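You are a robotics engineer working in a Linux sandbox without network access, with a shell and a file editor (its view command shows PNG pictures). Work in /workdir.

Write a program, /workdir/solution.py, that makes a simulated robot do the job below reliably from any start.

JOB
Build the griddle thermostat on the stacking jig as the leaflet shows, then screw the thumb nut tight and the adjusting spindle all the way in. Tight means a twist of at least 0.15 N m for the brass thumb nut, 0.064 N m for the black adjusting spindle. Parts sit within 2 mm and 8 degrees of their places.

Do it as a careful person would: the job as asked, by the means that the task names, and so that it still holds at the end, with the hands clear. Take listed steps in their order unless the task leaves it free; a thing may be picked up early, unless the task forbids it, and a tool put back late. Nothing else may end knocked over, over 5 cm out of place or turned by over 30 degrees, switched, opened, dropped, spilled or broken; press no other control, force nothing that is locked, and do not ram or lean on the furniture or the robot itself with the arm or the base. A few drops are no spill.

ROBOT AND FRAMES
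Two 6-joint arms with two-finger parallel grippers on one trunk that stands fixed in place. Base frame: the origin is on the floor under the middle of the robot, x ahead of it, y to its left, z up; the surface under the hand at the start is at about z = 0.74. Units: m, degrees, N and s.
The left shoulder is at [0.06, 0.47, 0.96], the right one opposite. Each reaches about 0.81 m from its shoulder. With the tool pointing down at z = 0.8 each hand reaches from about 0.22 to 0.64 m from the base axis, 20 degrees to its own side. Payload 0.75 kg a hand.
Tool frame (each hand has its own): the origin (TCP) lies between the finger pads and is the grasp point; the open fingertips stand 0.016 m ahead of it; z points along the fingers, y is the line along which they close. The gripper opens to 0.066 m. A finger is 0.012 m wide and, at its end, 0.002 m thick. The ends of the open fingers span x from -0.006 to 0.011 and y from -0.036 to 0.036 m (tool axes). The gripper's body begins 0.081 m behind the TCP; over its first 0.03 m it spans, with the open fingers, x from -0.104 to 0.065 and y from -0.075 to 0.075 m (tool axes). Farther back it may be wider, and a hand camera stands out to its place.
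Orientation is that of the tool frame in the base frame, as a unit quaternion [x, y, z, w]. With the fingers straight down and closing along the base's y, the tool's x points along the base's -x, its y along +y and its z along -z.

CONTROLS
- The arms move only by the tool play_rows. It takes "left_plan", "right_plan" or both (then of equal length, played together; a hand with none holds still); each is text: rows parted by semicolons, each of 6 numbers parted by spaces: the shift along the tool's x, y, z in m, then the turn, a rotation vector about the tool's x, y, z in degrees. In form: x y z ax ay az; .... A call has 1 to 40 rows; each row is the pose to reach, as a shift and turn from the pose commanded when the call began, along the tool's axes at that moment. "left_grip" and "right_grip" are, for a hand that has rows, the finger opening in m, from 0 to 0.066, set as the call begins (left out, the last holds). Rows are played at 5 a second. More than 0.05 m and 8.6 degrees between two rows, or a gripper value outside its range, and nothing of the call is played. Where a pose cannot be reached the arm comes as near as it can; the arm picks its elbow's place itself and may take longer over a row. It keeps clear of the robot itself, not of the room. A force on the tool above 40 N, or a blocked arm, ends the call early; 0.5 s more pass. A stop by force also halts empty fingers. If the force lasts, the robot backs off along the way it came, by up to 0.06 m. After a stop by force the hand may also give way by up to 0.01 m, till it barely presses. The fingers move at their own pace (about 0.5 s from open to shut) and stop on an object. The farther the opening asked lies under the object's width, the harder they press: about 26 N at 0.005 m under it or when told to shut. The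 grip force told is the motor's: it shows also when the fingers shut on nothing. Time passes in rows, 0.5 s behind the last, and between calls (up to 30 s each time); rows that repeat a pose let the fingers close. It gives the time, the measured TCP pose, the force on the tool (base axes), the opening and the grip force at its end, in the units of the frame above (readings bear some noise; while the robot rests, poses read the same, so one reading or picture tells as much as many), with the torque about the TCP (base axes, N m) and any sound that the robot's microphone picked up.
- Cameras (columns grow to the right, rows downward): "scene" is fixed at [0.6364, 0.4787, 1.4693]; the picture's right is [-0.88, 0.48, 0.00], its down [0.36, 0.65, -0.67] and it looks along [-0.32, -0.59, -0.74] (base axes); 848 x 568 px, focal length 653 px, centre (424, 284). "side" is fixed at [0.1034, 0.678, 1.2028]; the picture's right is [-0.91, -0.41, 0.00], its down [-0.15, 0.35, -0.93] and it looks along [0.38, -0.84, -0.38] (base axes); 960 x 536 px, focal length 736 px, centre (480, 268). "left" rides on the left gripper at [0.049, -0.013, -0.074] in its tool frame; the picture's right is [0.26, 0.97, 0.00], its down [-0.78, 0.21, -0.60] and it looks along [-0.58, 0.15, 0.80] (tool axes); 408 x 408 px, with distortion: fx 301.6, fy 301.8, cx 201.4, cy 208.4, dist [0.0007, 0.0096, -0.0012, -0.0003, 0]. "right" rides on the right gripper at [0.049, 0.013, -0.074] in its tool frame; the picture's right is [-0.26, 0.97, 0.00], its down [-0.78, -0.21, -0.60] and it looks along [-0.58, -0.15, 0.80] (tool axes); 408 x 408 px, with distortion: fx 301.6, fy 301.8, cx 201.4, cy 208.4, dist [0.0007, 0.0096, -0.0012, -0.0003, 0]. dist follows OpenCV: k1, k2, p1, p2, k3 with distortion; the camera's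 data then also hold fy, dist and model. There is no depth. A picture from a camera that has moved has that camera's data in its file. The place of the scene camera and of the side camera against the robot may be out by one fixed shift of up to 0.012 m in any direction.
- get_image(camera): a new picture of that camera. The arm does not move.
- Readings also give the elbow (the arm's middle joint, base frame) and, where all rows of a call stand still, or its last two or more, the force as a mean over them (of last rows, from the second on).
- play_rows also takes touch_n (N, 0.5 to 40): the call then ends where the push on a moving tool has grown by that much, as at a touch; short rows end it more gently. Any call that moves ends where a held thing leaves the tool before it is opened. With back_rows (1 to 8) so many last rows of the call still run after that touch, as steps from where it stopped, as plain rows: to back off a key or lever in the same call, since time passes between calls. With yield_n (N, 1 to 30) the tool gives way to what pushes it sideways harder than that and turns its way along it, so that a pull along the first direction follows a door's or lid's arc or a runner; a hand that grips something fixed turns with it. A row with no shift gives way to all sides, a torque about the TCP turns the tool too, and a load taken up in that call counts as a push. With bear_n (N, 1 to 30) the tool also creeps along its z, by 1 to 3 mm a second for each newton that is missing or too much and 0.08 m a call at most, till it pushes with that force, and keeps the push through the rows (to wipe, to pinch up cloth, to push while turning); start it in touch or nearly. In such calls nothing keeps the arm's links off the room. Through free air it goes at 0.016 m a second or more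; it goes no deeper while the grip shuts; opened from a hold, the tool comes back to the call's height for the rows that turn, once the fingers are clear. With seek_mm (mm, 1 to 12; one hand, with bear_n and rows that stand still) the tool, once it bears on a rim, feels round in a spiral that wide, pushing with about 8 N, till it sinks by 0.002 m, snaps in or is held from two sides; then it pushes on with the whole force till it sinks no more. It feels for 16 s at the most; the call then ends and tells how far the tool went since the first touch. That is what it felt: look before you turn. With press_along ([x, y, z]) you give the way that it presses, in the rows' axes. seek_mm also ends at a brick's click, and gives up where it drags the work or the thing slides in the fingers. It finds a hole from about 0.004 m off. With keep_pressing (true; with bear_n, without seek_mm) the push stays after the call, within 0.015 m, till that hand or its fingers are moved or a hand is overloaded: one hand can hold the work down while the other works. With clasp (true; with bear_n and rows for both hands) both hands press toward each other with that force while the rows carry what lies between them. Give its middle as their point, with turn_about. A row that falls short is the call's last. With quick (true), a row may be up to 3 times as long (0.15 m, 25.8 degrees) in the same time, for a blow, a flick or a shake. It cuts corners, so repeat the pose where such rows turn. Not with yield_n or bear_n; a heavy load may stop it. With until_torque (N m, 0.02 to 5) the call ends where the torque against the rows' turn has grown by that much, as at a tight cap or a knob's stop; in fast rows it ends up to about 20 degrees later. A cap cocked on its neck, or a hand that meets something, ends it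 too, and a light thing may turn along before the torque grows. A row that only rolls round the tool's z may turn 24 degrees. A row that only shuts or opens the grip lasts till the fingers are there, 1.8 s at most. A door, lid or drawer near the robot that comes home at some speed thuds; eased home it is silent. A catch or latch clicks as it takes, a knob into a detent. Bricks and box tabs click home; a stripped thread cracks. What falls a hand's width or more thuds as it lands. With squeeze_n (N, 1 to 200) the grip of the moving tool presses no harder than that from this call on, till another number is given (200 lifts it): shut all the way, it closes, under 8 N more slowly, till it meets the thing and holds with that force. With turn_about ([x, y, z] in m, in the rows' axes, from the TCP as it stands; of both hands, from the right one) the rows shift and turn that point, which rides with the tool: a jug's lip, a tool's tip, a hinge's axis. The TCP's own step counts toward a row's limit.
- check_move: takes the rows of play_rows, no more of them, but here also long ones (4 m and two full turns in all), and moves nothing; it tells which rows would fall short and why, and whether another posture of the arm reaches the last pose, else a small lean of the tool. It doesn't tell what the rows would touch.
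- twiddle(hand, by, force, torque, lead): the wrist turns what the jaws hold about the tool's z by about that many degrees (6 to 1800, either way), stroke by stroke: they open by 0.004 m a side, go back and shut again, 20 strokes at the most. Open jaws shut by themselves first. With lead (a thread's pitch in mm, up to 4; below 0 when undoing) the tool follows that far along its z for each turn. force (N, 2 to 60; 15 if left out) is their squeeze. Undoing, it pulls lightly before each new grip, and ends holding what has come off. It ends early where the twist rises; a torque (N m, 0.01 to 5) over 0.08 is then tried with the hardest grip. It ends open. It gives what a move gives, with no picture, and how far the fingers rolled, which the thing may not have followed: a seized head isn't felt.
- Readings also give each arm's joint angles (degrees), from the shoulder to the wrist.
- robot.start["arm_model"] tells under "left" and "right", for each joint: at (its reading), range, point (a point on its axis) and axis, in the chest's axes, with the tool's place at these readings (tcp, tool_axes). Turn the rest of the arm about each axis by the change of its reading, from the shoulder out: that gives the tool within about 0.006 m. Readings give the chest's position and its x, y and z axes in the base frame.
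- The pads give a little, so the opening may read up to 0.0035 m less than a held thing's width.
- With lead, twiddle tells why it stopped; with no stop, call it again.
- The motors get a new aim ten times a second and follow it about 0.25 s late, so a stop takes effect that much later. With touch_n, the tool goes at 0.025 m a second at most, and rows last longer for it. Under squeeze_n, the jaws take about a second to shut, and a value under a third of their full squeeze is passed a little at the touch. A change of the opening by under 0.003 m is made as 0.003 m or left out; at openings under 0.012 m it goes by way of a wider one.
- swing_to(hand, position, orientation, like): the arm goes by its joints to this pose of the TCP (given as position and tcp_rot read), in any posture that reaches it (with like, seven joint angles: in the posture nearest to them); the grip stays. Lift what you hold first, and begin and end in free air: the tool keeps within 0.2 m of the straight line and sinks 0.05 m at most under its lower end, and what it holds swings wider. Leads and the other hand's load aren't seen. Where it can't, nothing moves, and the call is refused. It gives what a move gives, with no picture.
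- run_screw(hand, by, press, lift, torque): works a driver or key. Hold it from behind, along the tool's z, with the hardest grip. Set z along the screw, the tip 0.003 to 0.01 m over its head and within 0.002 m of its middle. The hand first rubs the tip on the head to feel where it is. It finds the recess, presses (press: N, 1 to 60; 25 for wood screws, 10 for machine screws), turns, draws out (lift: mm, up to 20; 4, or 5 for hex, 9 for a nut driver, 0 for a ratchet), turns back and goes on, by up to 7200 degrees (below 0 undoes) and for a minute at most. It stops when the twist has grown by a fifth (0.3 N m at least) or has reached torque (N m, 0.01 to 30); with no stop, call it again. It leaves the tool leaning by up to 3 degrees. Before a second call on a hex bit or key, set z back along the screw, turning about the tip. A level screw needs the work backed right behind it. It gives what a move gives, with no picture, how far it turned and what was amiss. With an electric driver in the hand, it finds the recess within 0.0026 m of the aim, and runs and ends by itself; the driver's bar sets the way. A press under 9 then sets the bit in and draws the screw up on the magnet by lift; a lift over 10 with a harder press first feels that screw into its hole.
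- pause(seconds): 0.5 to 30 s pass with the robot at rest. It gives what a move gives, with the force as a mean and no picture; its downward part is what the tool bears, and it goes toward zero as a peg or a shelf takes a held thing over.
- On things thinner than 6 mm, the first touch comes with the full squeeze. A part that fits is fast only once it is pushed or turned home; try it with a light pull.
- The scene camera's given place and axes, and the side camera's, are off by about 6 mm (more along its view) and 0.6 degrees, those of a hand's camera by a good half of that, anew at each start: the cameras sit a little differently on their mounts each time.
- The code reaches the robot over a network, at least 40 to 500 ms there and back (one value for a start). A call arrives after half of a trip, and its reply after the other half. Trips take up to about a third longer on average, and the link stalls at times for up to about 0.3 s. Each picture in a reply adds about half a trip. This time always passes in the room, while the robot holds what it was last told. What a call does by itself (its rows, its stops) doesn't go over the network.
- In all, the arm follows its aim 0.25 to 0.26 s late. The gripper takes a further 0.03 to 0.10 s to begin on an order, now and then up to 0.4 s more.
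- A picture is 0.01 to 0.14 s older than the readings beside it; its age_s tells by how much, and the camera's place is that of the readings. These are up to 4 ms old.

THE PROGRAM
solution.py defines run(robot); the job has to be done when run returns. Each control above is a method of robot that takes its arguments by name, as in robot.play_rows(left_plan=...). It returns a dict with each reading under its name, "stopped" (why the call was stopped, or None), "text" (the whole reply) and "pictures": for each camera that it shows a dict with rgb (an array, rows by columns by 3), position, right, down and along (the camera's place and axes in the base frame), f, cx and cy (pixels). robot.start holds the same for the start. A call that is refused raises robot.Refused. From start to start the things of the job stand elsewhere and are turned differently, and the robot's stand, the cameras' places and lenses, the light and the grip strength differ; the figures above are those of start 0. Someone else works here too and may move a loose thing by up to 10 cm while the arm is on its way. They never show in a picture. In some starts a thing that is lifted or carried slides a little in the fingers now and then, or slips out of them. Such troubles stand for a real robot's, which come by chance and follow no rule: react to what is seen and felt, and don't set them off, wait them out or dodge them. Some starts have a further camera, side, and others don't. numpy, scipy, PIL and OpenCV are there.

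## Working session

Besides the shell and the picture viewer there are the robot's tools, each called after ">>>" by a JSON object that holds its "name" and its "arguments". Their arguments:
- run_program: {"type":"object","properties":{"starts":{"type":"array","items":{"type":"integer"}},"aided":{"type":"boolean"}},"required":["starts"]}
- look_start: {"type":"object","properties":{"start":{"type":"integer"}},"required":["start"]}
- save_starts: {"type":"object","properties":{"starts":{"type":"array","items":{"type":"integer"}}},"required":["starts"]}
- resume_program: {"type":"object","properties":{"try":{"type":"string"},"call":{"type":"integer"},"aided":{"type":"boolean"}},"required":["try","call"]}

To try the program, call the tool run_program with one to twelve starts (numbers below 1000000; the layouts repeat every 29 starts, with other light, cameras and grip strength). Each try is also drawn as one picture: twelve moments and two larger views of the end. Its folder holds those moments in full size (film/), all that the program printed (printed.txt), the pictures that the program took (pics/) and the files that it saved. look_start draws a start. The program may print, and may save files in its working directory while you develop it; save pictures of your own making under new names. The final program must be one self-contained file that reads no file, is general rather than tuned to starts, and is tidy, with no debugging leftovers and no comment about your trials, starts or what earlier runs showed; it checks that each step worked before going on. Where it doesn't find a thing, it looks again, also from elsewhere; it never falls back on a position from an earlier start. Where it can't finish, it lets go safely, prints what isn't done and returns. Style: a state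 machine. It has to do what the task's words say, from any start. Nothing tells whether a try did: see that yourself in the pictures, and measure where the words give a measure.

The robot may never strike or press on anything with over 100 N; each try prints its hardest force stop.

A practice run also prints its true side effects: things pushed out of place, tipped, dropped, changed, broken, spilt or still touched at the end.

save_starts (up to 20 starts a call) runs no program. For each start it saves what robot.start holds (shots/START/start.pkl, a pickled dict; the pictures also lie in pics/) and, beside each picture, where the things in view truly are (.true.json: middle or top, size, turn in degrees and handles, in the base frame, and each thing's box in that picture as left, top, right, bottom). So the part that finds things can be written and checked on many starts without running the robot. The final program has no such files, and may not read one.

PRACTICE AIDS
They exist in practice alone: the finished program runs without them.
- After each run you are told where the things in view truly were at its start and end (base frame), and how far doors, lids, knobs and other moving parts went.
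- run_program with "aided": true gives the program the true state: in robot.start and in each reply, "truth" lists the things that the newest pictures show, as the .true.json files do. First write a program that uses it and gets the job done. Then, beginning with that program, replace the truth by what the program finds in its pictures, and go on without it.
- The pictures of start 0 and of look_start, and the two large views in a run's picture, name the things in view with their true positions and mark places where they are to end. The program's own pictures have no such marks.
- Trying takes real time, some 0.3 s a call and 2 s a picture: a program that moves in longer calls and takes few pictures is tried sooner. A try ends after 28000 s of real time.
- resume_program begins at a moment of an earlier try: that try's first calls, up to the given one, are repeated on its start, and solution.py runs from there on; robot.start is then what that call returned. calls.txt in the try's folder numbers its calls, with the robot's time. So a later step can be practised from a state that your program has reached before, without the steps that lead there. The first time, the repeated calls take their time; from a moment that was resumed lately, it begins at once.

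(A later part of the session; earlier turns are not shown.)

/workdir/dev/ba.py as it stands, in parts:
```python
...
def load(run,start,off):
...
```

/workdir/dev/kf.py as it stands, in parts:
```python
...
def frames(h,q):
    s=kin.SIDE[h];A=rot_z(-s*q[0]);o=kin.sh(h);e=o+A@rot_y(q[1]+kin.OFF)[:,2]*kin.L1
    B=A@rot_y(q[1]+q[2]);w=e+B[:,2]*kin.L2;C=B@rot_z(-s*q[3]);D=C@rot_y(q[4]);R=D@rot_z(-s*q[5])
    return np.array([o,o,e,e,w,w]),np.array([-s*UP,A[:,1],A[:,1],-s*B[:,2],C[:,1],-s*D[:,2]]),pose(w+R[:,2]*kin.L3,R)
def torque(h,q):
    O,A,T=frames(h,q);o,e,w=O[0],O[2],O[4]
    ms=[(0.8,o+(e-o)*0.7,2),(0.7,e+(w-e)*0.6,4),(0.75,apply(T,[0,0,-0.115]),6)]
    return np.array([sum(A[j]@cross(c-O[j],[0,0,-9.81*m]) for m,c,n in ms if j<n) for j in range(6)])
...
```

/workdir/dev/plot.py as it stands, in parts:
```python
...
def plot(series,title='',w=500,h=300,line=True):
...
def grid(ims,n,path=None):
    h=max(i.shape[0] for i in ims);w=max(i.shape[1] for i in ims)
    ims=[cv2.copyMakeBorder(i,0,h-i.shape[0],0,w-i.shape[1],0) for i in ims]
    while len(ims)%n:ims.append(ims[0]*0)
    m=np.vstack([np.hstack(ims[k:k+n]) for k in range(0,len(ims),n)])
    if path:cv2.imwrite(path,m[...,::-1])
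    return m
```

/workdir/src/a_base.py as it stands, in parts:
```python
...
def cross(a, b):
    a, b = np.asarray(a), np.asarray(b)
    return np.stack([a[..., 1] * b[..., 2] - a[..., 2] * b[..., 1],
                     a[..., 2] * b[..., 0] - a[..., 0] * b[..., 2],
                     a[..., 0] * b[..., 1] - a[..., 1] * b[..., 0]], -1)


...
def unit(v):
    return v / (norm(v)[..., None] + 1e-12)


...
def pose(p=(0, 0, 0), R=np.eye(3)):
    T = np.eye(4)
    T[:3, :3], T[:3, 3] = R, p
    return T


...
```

>>> {"name": "run_program", "arguments": {"starts": [0,1,2]}}

```text
start 0: the program ran to its end; ended at 192 s after 212 calls; force stops 0; side effects: none; picture: runs/011_start0/film.png
truly, at the start (base frame, m): stud bracket middle [0.36, -0.109, 0.762], turned -14.0 degrees; grey bimetal strip middle [0.43, 0.177, 0.762], turned -90.0 degrees; brown ceramic tube middle [0.395, -0.013, 0.753], turned -175.0 degrees; white ceramic ring middle [0.549, -0.11, 0.744], turned 30.0 degrees; brass contact spring middle [0.472, 0.184, 0.762], turned -90.0 degrees; white ceramic ring middle [0.366, -0.159, 0.744], turned 169.0 degrees; copper contact spring middle [0.319, 0.043, 0.746], turned 100.0 degrees; white ceramic ring middle [0.384, -0.309, 0.744], turned -8.0 degrees; steel top bridge middle [0.456, -0.235, 0.763], turned -88.0 degrees; brass thumb nut middle [0.587, -0.242, 0.746], turned -34.0 degrees; black adjusting spindle middle [0.528, 0.043, 0.749], turned 97.0 degrees; leaflet middle [0.712, 0.025, 0.873], turned -89.0 degrees
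truly, at the end (base frame, m): stud bracket middle [0.36, -0.109, 0.762], turned -14.0 degrees; grey bimetal strip middle [0.43, 0.177, 0.762], turned -90.0 degrees; brown ceramic tube middle [0.395, -0.013, 0.753], turned -175.0 degrees; white ceramic ring middle [0.549, -0.11, 0.744], turned 30.0 degrees; brass contact spring middle [0.472, 0.184, 0.762], turned -90.0 degrees; white ceramic ring middle [0.366, -0.159, 0.744], turned 169.0 degrees; copper contact spring middle [0.319, 0.043, 0.746], turned 100.0 degrees; white ceramic ring middle [0.384, -0.309, 0.744], turned -8.0 degrees; steel top bridge middle [0.456, -0.235, 0.763], turned -88.0 degrees; brass thumb nut middle [0.587, -0.242, 0.746], turned -34.0 degrees; black adjusting spindle middle [0.528, 0.043, 0.749], turned 97.0 degrees
105.77697134017944

start 1: the program ran to its end; ended at 190 s after 212 calls; force stops 0; side effects: none; picture: runs/011_start1/film.png
truly, at the start (base frame, m): stud bracket middle [0.507, -0.122, 0.762], turned -155.0 degrees; grey bimetal strip middle [0.43, 0.177, 0.762], turned -90.0 degrees; brown ceramic tube middle [0.427, 0.052, 0.753], turned 12.0 degrees; white ceramic ring middle [0.475, 0.071, 0.744], turned 49.0 degrees; brass contact spring middle [0.472, 0.184, 0.762], turned -90.0 degrees; white ceramic ring middle [0.364, -0.276, 0.744], turned 97.0 degrees; copper contact spring middle [0.31, 0.068, 0.746], turned 100.0 degrees; white ceramic ring middle [0.586, -0.06, 0.744], turned -68.0 degrees; steel top bridge middle [0.475, -0.23, 0.763], turned -69.0 degrees; brass thumb nut middle [0.217, -0.056, 0.746], turned -111.0 degrees; black adjusting spindle middle [0.349, -0.04, 0.749], turned -93.0 degrees
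truly, at the end (base frame, m): stud bracket middle [0.507, -0.122, 0.762], turned -155.0 degrees; grey bimetal strip middle [0.43, 0.177, 0.762], turned -90.0 degrees; brown ceramic tube middle [0.427, 0.052, 0.753], turned 12.0 degrees; white ceramic ring middle [0.475, 0.071, 0.744], turned 49.0 degrees; brass contact spring middle [0.472, 0.184, 0.762], turned -90.0 degrees; white ceramic ring middle [0.364, -0.276, 0.744], turned 97.0 degrees; copper contact spring middle [0.31, 0.068, 0.746], turned 100.0 degrees; white ceramic ring middle [0.586, -0.06, 0.744], turned -68.0 degrees; steel top bridge middle [0.475, -0.23, 0.763], turned -69.0 degrees; brass thumb nut middle [0.217, -0.056, 0.746], turned -111.0 degrees; black adjusting spindle middle [0.349, -0.04, 0.749], turned -93.0 degrees
105.04110455513

start 2: the program ran to its end; ended at 220 s after 212 calls; force stops 0; side effects: none; picture: runs/011_start2/film.png
truly, at the start (base frame, m): stud bracket middle [0.294, -0.009, 0.762], turned -78.0 degrees; grey bimetal strip middle [0.48, 0.177, 0.762], turned -90.0 degrees; brown ceramic tube middle [0.337, -0.104, 0.753], turned -9.0 degrees; white ceramic ring middle [0.432, -0.106, 0.744], turned 156.0 degrees; brass contact spring middle [0.522, 0.184, 0.762], turned -90.0 degrees; white ceramic ring middle [0.574, -0.345, 0.744], turned -7.0 degrees; copper contact spring middle [0.407, 0.078, 0.746], turned 101.0 degrees; white ceramic ring middle [0.631, -0.171, 0.744], turned -107.0 degrees; steel top bridge middle [0.526, -0.233, 0.763], turned -86.0 degrees; brass thumb nut middle [0.475, -0.059, 0.746], turned -174.0 degrees; black adjusting spindle middle [0.394, -0.2, 0.749], turned -9.0 degrees; leaflet middle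 [0.736, 0.082, 0.873], turned -97.0 degrees
truly, at the end (base frame, m): stud bracket middle [0.294, -0.009, 0.762], turned -78.0 degrees; grey bimetal strip middle [0.48, 0.177, 0.762], turned -90.0 degrees; brown ceramic tube middle [0.337, -0.104, 0.753], turned -9.0 degrees; white ceramic ring middle [0.432, -0.106, 0.744], turned 156.0 degrees; brass contact spring middle [0.522, 0.184, 0.762], turned -90.0 degrees; white ceramic ring middle [0.574, -0.345, 0.744], turned -7.0 degrees; copper contact spring middle [0.407, 0.078, 0.746], turned 101.0 degrees; white ceramic ring middle [0.631, -0.171, 0.744], turned -107.0 degrees; steel top bridge middle [0.526, -0.233, 0.763], turned -86.0 degrees; brass thumb nut middle [0.475, -0.059, 0.746], turned -174.0 degrees; black adjusting spindle middle [0.394, -0.2, 0.749], turned -9.0 degrees
118.46483087539673
```

```bash
cd /workdir/dev && cat > sid.py <<'EOF'
from kf import *
R=[pickle.load(open('/workdir/runs/011_start%d/log.pkl'%s,'rb')) for s in(0,1,2)]
def rd(h,o):return np.radians(np.delete(o[h+'_joint angles'],2)),pose(o[h+'_position'],Rotation.from_quat(o[h+'_tcp_rot']).as_matrix()),np.array(o[h+'_elbow'])
for rec in R:
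  for hh in('left','right'):
    E=[];A=[];b=[]
    for h,qc,o in rec:
        if h!=hh:continue
        q,T,e=rd(h,o);O,Ax,F=frames(h,q);E.append(np.r_[gap(T,F)*[1e3,1e3,1e3,57.3,57.3,57.3],(e-O[2])*1e3])
        A.append(np.c_[np.eye(3),unit(O[2]-O[0]),unit(O[4]-O[2]),F[:3,:3],cross(Ax[1],O[2]-O[0])]);b.append((T[:3,3]-F[:3,3])*1e3)
    E=np.array(E);print(hh,E.mean(0),E.std(0),np.linalg.lstsq(np.concatenate(A),np.concatenate(b),rcond=None)[0])
def fuse(h,o):
    q,T,e=rd(h,o);O,Ax,F=frames(h,q);J=np.c_[cross(Ax,F[:3,3]-O),Ax].T;Je=cross(Ax,O[2]-O).T*[1,1,0,0,0,0]
    w=np.array([1/(.07*MM)]*3+[1/(.04*DEG)]*3)
    A=np.r_[J*w[:,None],Je/(.07*MM),np.eye(6)/(.03*DEG)];b=np.r_[gap(T,F)*w,(e-O[2])/(.07*MM),np.zeros(6)]
    return q+np.linalg.lstsq(A,b,rcond=None)[0]
D=[]
for si,rec in enumerate(R):
    for i in range(1,len(rec)):
        h,qc,o=rec[i]
        if rec[i-1][0]!=h:continue
        q0,q1=fuse(h,rec[i-1][2]),fuse(h,o)
        if np.abs(qc-q0).max()>0.15:continue
        D.append((si,h=='left',(qc-q0)/DEG,(qc-q1)/DEG,(q1-q0)/DEG,torque(h,q0),o['t']-rec[i-1][2]['t'],q0))
pickle.dump(D,open('sid.pkl','wb'))
S,Hh,U,Rm_,DQ,TAU,DT,Q=[np.array(c) for c in zip(*D)]
ims=[]
for j in range(6):
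    ims.append(plot([(DQ[S==s,j].clip(-1.5,1.5),Rm_[S==s,j]) for s in range(3)],'j%d  cmd-q1 vs dq'%j,w=600,h=400,line=False))
for j in(0,1,2,3,4,5):
    m=np.abs(DQ[:,j])>0.15
    ims.append(plot([(TAU[m&(S==s),j if j not in(0,5) else 1],Rm_[m&(S==s),j]) for s in range(3)],'j%d  cmd-q1 vs tau'%j,w=600,h=400,line=False))
grid(ims,3,'../v/a.png')
EOF
python sid.py
```

```text
left [-0.2   0.1   0.34 -0.02 -0.03  0.03 -0.23  0.25  0.39] [0.26 0.26 0.35 0.06 0.07 0.06 0.36 0.27 0.37] [-0.03 -0.47 -0.8  -0.18 -0.21 -0.21  0.37 -1.01 -0.48]
right [-0.25 -0.23  0.26  0.03 -0.   -0.04 -0.29 -0.25  0.18] [0.29 0.27 0.33 0.07 0.06 0.06 0.31 0.36 0.34] [-0.03 -0.02 -0.03  0.01  0.09 -0.12 -0.    0.07 -1.98]
left [-0.2   0.15  0.3  -0.02 -0.02  0.04 -0.29  0.06  0.3 ] [0.27 0.25 0.34 0.06 0.07 0.06 0.38 0.32 0.31] [ 0.05 -0.09 -0.98  0.42 -0.12  0.05  0.04 -0.46 -2.3 ]
right [-0.22 -0.18  0.28  0.03 -0.01 -0.04 -0.24 -0.22  0.24] [0.3  0.3  0.35 0.06 0.07 0.06 0.36 0.35 0.32] [ 0.26  0.25 -0.07 -0.07 -0.22 -0.05  0.02  0.09 -2.  ]
left [-0.18  0.19  0.31 -0.01 -0.03  0.05 -0.28  0.21  0.22] [0.3  0.29 0.32 0.07 0.07 0.06 0.3  0.32 0.3 ] [-0.03  0.19  0.33  0.12 -0.1  -0.11 -0.14  0.51 -1.55]
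right [-0.23 -0.25  0.3   0.02 -0.   -0.05 -0.26 -0.23  0.25] [0.26 0.26 0.36 0.06 0.07 0.07 0.32 0.33 0.31] [-0.1  -0.16  0.22 -0.03  0.27 -0.05  0.05  0.12 -1.83]
```

View /workdir/v/a.png

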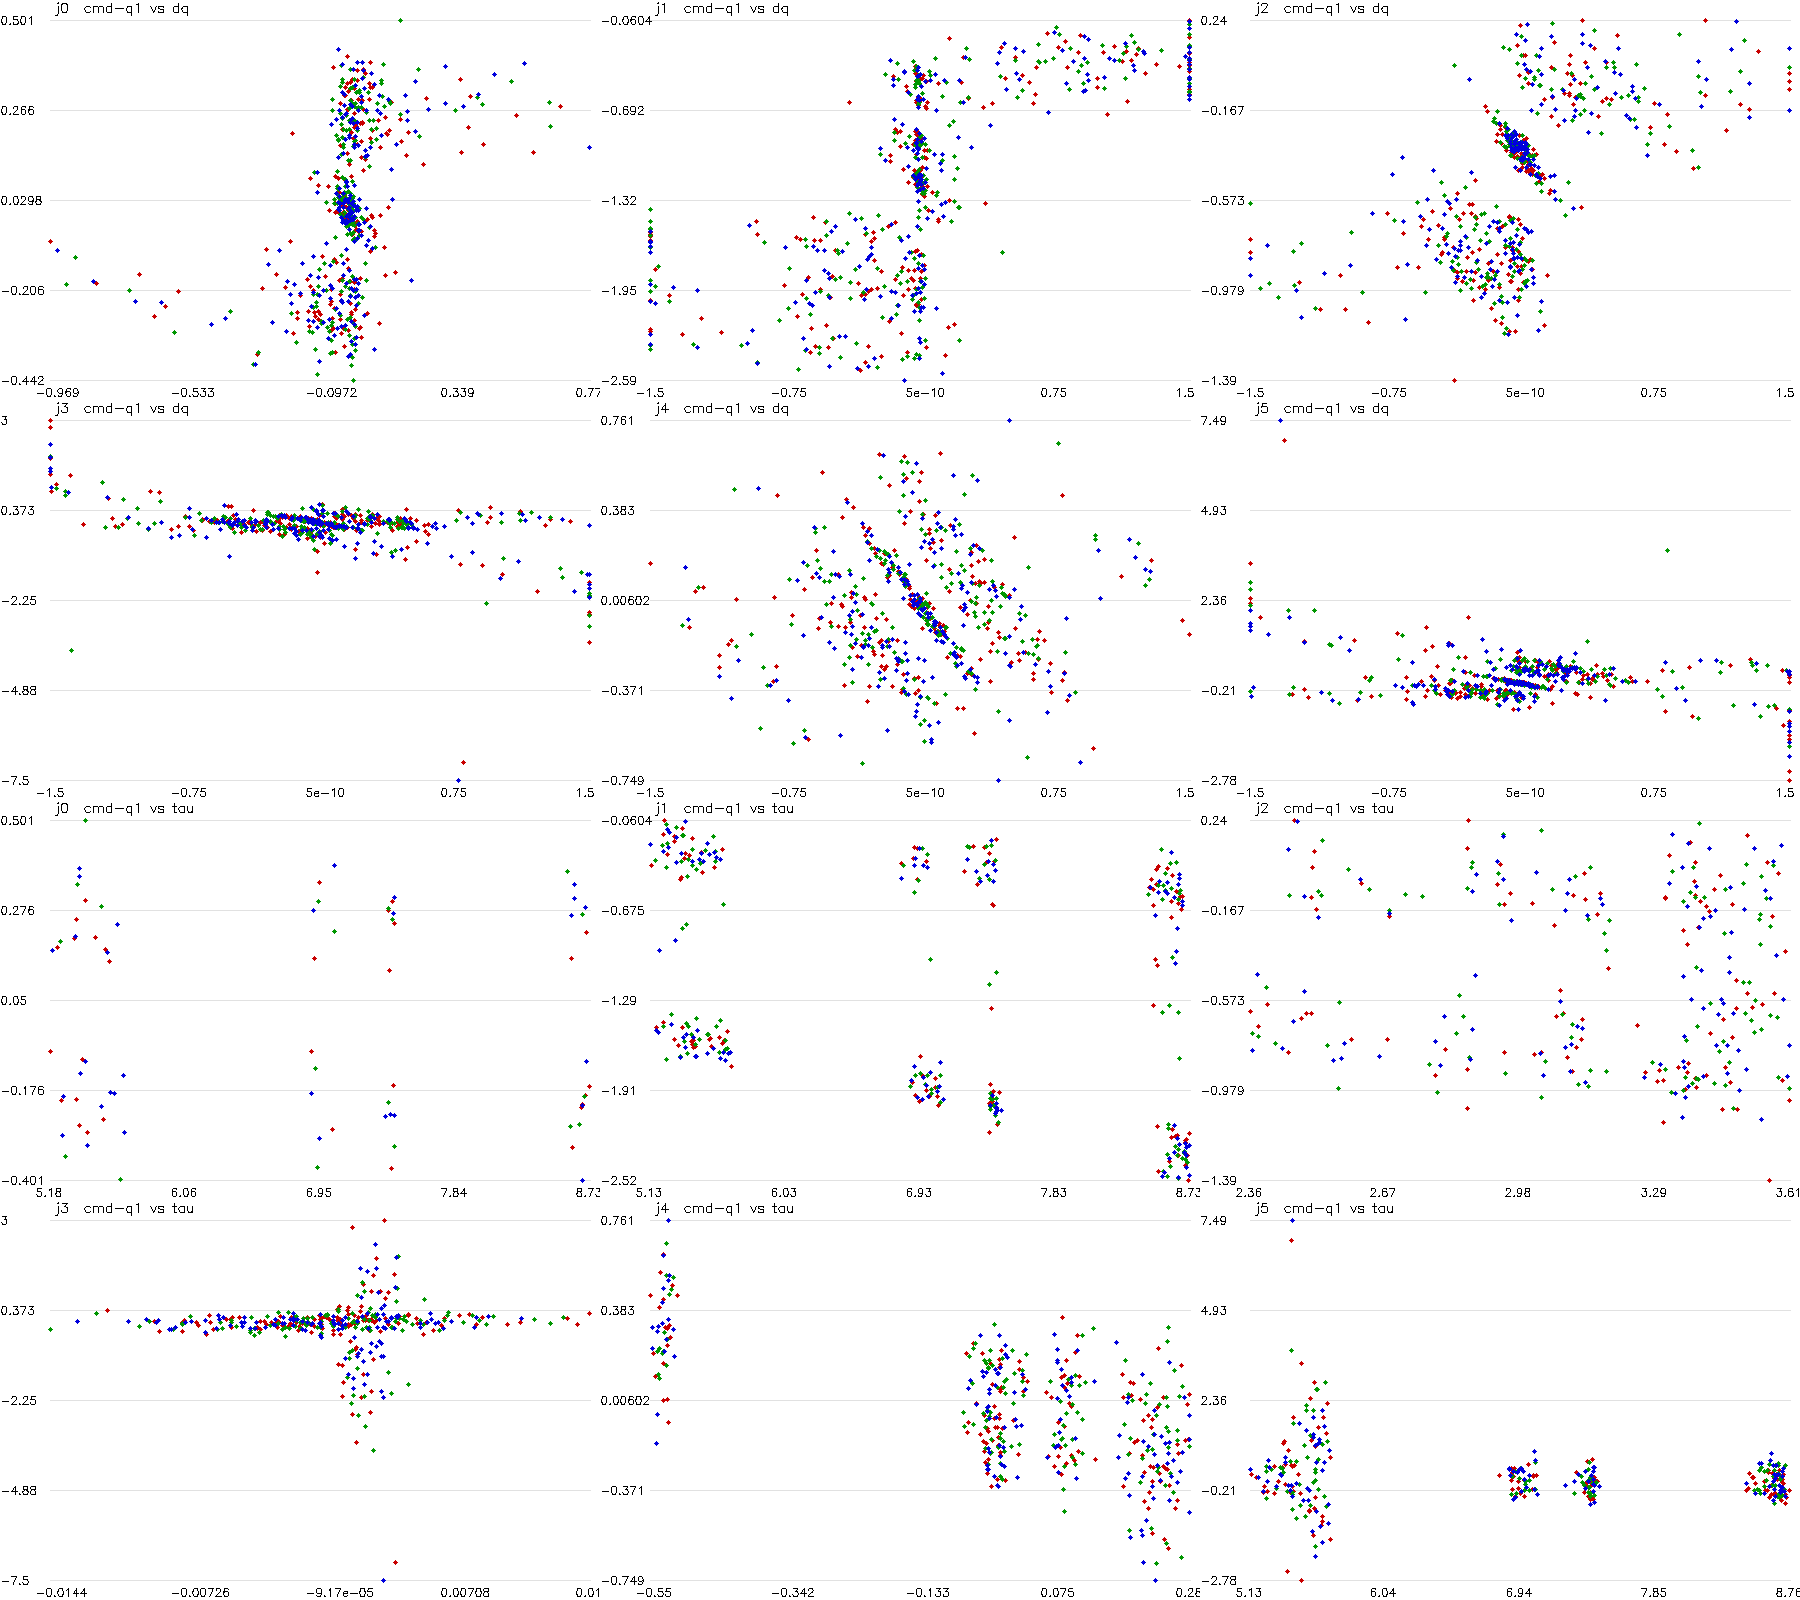

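```bash
cd /workdir/dev && cat > sid2.py <<'EOF'
from kf import *
exec(open('sid.py').read().split('for rec in R:')[0].split('\n',1)[1]);exec('def fuse'+open('sid.py').read().split('def fuse')[1].split('D=[]')[0])
D=[]
for si,rec in enumerate(R):
    for i in range(1,len(rec)):
        h,qc,o=rec[i]
        if rec[i-1][0]!=h:continue
        q0,q1=fuse(h,rec[i-1][2]),fuse(h,o)
        if np.abs(qc-q0).max()>0.15 or q0[4]<0.5:continue
        D.append((si,i,(qc-rec[i-1][1])/DEG,(qc-q1)/DEG,(q1-q0)/DEG,torque(h,q0),q0,np.r_[o[h+'_ft_force'],o[h+'_torque']]))
S,I,ST,E,DQ,TAU,Q,F=[np.array(c) for c in zip(*D)]
res=np.full(E.shape,np.nan)
for j in range(6):
    m=np.abs(DQ[:,j])>0.12;sg=np.sign(DQ[:,j])
    A=np.c_[np.ones(len(E)),TAU[:,j],sg,sg*np.abs(TAU[:,j if j else 1])]
    x=np.linalg.lstsq(A[m],E[m,j],rcond=None)[0];r=E[:,j]-A@x;res[m,j]=r[m]
    A2=np.c_[A,ST,DQ[:,j]];x2=np.linalg.lstsq(A2[m],E[m,j],rcond=None)[0]
    print(j,m.sum(),x,'sd %.3f'%r[m].std(),'with steps',x2[4:],'sd %.3f'%(E[:,j]-A2@x2)[m].std(),np.percentile(r[m],[0,5,25,75,95,100]))
for a in range(6):print([('%.2f'%np.corrcoef(res[m,a],res[m,b])[0,1]) for b in range(6) for m in[~np.isnan(res[:,a]+res[:,b])]])
for i in range(3,16):
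    for s in range(3):
        k=np.flatnonzero((S==s)&(I==i))
        if len(k):print(i,s,ST[k[0]],E[k[0]],DQ[k[0]])
EOF
python sid2.py
```

```text
0 81 [0.02 0.   0.17 0.01] sd 0.111 with steps [ 0.34  0.   -0.   -0.    0.    0.01 -0.36] sd 0.073 [-0.43 -0.16 -0.05  0.05  0.13  0.4 ]
1 301 [ 0.06 -0.18  0.24  0.06] sd 0.398 with steps [ 0.07  0.33 -0.02 -0.03 -0.02  0.04 -0.27] sd 0.238 [-1.81 -0.6  -0.14  0.18  0.45  1.27]
2 253 [-0.13 -0.1   0.57 -0.09] sd 0.216 with steps [ 0.03 -0.01  0.34 -0.01 -0.01  0.   -0.31] sd 0.152 [-0.82 -0.36 -0.12  0.11  0.33  0.79]
3 325 [  0.01  12.96   0.06 -16.18] sd 0.160 with steps [-0.02  0.   -0.    0.46 -0.    0.02 -0.46] sd 0.113 [-0.44 -0.25 -0.1   0.11  0.26  0.39]
4 365 [-0.04 -0.58 -0.01 -0.01] sd 0.194 with steps [ 0.02  0.    0.    0.    0.5   0.   -0.46] sd 0.123 [-0.57 -0.32 -0.14  0.16  0.3   0.51]
5 258 [0.04 0.   0.23 0.  ] sd 0.229 with steps [ 0.02  0.01  0.01  0.   -0.01  0.42 -0.39] sd 0.150 [-0.87 -0.37 -0.15  0.15  0.35  1.09]
['1.00', '-0.07', '0.23', '-0.52', '-0.13', '0.47']
['-0.07', '1.00', '-0.42', '0.09', '0.38', '0.08']
['0.23', '-0.42', '1.00', '-0.17', '-0.44', '0.07']
['-0.52', '0.09', '-0.17', '1.00', '0.17', '-0.53']
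['-0.13', '0.38', '-0.44', '0.17', '1.00', '-0.10']
['0.47', '0.08', '0.07', '-0.53', '-0.10', '1.00']
3 0 [ 0.53  2.82 -0.3  -0.46  0.17 -0.29] [ 0.28 -0.39 -0.84 -0.33 -0.07  0.03] [-0.03  0.82  0.06 -0.   -0.18 -0.55]
3 1 [ 0.53  2.62 -0.1   0.01  0.19 -0.09] [ 0.26 -0.42 -0.78  0.12  0.1  -0.38] [-0.06  0.88 -0.08  0.27  0.12 -0.11]
3 2 [ 0.43  2.82 -0.2  -0.46  0.39  0.01] [ 0.17 -0.49 -0.84  0.09 -0.04 -0.3 ] [ 0.03  0.94 -0.03 -0.45  0.24 -0.19]
4 0 [-0.24 -0.81  0.51  0.28  0.06 -0.03] [ 0.04 -1.22 -0.34  0.04  0.03  0.1 ] [ 0.    0.01  0.01 -0.08 -0.04 -0.1 ]
4 1 [-0.24 -0.71  0.41 -0.18 -0.06  0.37] [-0.04 -1.33 -0.32  0.19 -0.21  0.06] [ 0.06  0.19 -0.05 -0.25  0.24 -0.07]
4 2 [-0.14 -0.71  0.51 -0.12  0.04  0.27] [ 0.03 -1.34 -0.25  0.01 -0.5   0.1 ] [-0.    0.14 -0.07 -0.04  0.5  -0.13]
5 0 [ 0.41  1.54 -0.66 -0.42 -0.27 -0.85] [ 0.39 -0.72 -0.61 -0.32 -0.45 -0.23] [ 0.07  1.04 -0.38 -0.05  0.21 -0.52]
5 1 [-0.41  1.64 -0.66 -0.52 -0.07 -0.85] [-0.27 -0.36 -0.98 -0.32 -0.01  0.05] [-0.19  0.66  0.01 -0.01 -0.27 -0.84]
5 2 [ 0.41  1.64 -0.66 -0.32  0.23 -0.85] [ 0.26 -0.28 -1.03  0.05  0.11 -0.64] [ 0.19  0.57  0.12 -0.36 -0.38 -0.11]
6 0 [-0.25 -1.74 -0.35  0.08  0.01  0.94] [ 0.01 -2.39 -0.86 -0.02 -0.23  0.25] [ 0.13 -0.07 -0.1  -0.22 -0.21  0.46]
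6 1 [ 0.15 -2.14  0.05  0.08  0.43  0.64] [-0.07 -2.42 -0.76 -0.09 -0.24  0.5 ] [-0.05 -0.07 -0.17 -0.14  0.66  0.19]
6 2 [-0.38 -2.14  0.05  0.15 -0.59 -0.04] [-0.1  -2.54 -0.59  0.19 -0.52 -0.1 ] [-0.01  0.12 -0.39  0.02  0.05 -0.58]
7 0 [-0.06  1.2   0.51  0.03  0.26 -0.29] [-0.06 -1.16 -0.31  0.05 -0.1  -0.01] [ 0.01 -0.03 -0.04 -0.04  0.13 -0.03]
7 1 [ 0.06  1.2   0.41  0.03  0.24 -0.49] [-0.03 -1.   -0.45  0.22 -0.01 -0.11] [ 0.03 -0.22  0.1  -0.28  0.01  0.13]
7 2 [ 0.16  1.3   0.31 -0.23  0.46  0.09] [ 0.01 -1.04 -0.32  0.01 -0.31 -0.05] [ 0.05 -0.19  0.04 -0.06  0.25  0.03]
8 0 [ 0.48  4.13 -1.86 -1.28 -0.61  1.67] [ 0.28 -0.55 -0.95 -0.09 -0.42  0.49] [ 0.13  3.52 -1.23 -1.14 -0.29  1.17]
8 1 [ 0.48  3.93 -1.76 -1.48 -0.71  1.77] [ 0.34 -0.53 -0.96 -0.15 -0.34  0.34] [ 0.1   3.45 -1.25 -1.12 -0.37  1.31]
8 2 [ 0.48  4.03 -1.86 -1.28 -0.41  1.67] [ 0.3  -0.59 -0.78 -0.44 -0.54  0.62] [ 0.18  3.58 -1.4  -0.83 -0.18  1.  ]
9 0 [-0.05 -1.3   1.28  0.57  0.94 -0.88] [ 0.22 -1.81 -0.13  0.15  0.02 -0.22] [ 0.01 -0.03  0.46  0.32  0.5  -0.17]
9 1 [-0.15 -1.4  -0.06  0.67  0.84 -0.78] [ 0.14 -1.94 -0.69  0.1   0.03 -0.24] [ 0.05  0.01 -0.33  0.43  0.47 -0.19]
9 2 [-0.5  -1.3   1.18  0.87  1.04 -0.26] [-0.2  -1.91 -0.24  0.15 -0.3   0.28] [0.   0.02 0.65 0.28 0.8  0.08]
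10 0 [-0.23  0.67 -0.22 -0.19 -0.03  0.21] [-0.01 -1.15 -0.46 -0.05 -0.14 -0.01] [ 0.    0.    0.11  0.01  0.13 -0.  ]
10 1 [-0.13  0.77  0.42 -0.09 -0.03  0.21] [ 0.01 -1.14 -0.28  0.1  -0.14 -0.02] [ 0.01 -0.02  0.01 -0.1   0.14 -0.02]
10 2 [ 0.23  0.77 -0.12 -0.19  0.27 -0.31] [ 0.02 -1.14 -0.46  0.07 -0.24 -0.13] [ 0.   -0.    0.09 -0.11  0.2   0.1 ]
11 0 [-0.4  -1.17  0.79  0.22 -0.37  0.72] [-0.17 -2.35  0.14 -0.23 -0.36  0.63] [-0.24  0.03  0.19  0.4  -0.15  0.09]
11 1 [-0.4  -1.27  0.69  0.12 -0.37  0.72] [-0.29 -2.41  0.22 -0.04 -0.51  0.49] [-0.09 -0.01  0.18  0.26  0.    0.22]
11 2 [-0.4  -1.17 -0.59  0.12 -0.27  0.82] [-0.32 -2.32 -0.74  0.03 -0.48  0.42] [-0.05  0.01 -0.3   0.16 -0.02  0.28]
12 0 [-0.18  0.44  0.34  0.45  0.01 -1.05] [-0.32 -1.87 -0.32  0.23  0.11 -0.6 ] [-0.03 -0.05  0.8  -0.   -0.45  0.18]
12 1 [-0.08  0.44  0.34  0.35  0.11 -0.95] [-0.3  -1.85 -0.43  0.28  0.17 -0.44] [-0.07 -0.12  0.99  0.04 -0.57 -0.02]
12 2 [-0.08  0.44  1.22  0.25  0.11 -0.85] [-0.29 -1.91  0.13 -0.01 -0.3  -0.25] [-0.12  0.03  0.35  0.28 -0.07 -0.19]
13 0 [ 0.28  0.64 -0.03 -0.27 -0.15  0.63] [ 0.   -1.21 -0.37 -0.09 -0.02  0.11] [-0.04 -0.02  0.02  0.05 -0.01 -0.09]
13 1 [ 0.28  0.74  0.07 -0.27 -0.15  0.43] [-0.03 -1.11 -0.41 -0.24 -0.01  0.19] [ 0.01 -0.    0.06  0.24  0.04 -0.2 ]
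13 2 [ 0.28  0.64 -0.43  0.03  0.25  0.23] [-0.01 -1.26 -0.47 -0.01  0.25  0.05] [-0.   -0.02  0.17  0.03 -0.29 -0.07]
14 0 [-0.18 -1.43 -0.46  0.59 -0.46  0.38] [-0.13 -2.42 -0.79  0.21 -0.38  0.09] [-0.05 -0.22 -0.04  0.29 -0.1   0.41]
14 1 [-0.18 -1.43 -0.56  0.69 -0.46  0.28] [-0.23 -2.44 -0.75  0.18 -0.5   0.09] [ 0.02 -0.1  -0.22  0.27  0.03  0.38]
14 2 [-0.18 -1.43 -0.36  0.49 -0.76  0.38] [-0.17 -2.43 -0.71  0.09 -0.58  0.18] [-0.02 -0.25 -0.11  0.39  0.07  0.25]
15 0 [-0.88 -1.16  1.67  0.31 -0.41 -1.7 ] [-0.19 -2.27 -0.26  0.18  0.02 -0.35] [-0.82 -1.32  1.15  0.33 -0.81 -1.26]
15 1 [-0.88 -1.16  1.67  0.41 -0.31 -1.7 ] [-0.19 -2.34 -0.09  0.11 -0.1  -0.33] [-0.92 -1.26  1.01  0.48 -0.71 -1.28]
15 2 [-0.88 -1.16  1.57  0.51 -0.21 -1.8 ] [-0.1  -2.35 -0.15 -0.1  -0.14 -0.14] [-0.94 -1.24  1.01  0.69 -0.65 -1.48]
```

```bash
cd /workdir && ls -la . src dev
```

```text
.:
total 44
drwxr-xr-x  9 agent agent 4096 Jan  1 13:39 .
drwxr-xr-x 22 root  root  4096 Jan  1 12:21 ..
drwxr-xr-x  3 agent agent 4096 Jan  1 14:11 dev
drwxr-xr-x  2 agent agent 4096 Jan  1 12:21 pics
drwxr-xr-x 16 agent agent 4096 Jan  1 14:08 runs
drwxr-xr-x 42 agent agent 4096 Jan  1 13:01 shots
-rw-r--r--  1 agent agent 1430 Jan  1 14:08 solution.py
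drwxr-xr-x  2 agent agent 4096 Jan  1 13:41 src
drwxr-xr-x  3 agent agent 4096 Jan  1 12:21 start0
drwxr-xr-x  2 agent agent 4096 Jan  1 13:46 v

dev:
total 353248
drwxr-xr-x 3 agent agent      4096 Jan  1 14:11 .
drwxr-xr-x 9 agent agent      4096 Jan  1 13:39 ..
drwxr-xr-x 2 agent agent      4096 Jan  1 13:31 __pycache__
-rw-r--r-- 1 agent agent      2048 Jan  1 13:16 arm.py
-rw-r--r-- 1 agent agent      6023 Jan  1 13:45 ba.py
-rw-r--r-- 1 agent agent 120447588 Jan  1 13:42 ba1.pkl
-rw-r--r-- 1 agent agent 120450011 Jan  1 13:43 ba2.pkl
-rw-r--r-- 1 agent agent      1089 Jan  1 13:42 ba2.py
-rw-r--r-- 1 agent agent 120450095 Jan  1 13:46 ba3.pkl
-rw-r--r-- 1 agent agent       995 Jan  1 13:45 ba3.py
-rw-r--r-- 1 agent agent      2134 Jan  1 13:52 fing.py
-rw-r--r-- 1 agent agent     11699 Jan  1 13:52 fing0.pkl
-rw-r--r-- 1 agent agent      3550 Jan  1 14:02 fing2.py
-rw-r--r-- 1 agent agent      5039 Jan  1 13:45 geo.py
-rw-r--r-- 1 agent agent      1861 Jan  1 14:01 kf.py
-rw-r--r-- 1 agent agent      2195 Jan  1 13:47 kf2.py
-rw-r--r-- 1 agent agent      2311 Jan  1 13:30 kin.py
-rw-r--r-- 1 agent agent      3469 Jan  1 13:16 leaf.pkl
-rw-r--r-- 1 agent agent      1412 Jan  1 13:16 leaf.py
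-rw-r--r-- 1 agent agent      1279 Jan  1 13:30 plot.py
-rw-r--r-- 1 agent agent       654 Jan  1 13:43 show.py
-rw-r--r-- 1 agent agent    250553 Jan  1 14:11 sid.pkl
-rw-r--r-- 1 agent agent      1832 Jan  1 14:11 sid.py
-rw-r--r-- 1 agent agent      1288 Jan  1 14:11 sid2.py
-rw-r--r-- 1 agent agent       630 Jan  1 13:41 t1.py
-rw-r--r-- 1 agent agent      1113 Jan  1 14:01 t2.py
-rw-r--r-- 1 agent agent       413 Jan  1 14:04 t3.py
-rw-r--r-- 1 agent agent       746 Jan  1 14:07 t4.py

src:
total 32
drwxr-xr-x 2 agent agent 4096 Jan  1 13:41 .
drwxr-xr-x 9 agent agent 4096 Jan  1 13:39 ..
-rw-r--r-- 1 agent agent 2098 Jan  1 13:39 a_base.py
-rw-r--r-- 1 agent agent 8474 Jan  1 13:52 b_shape.py
-rw-r--r-- 1 agent agent 6891 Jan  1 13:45 c_view.py
```

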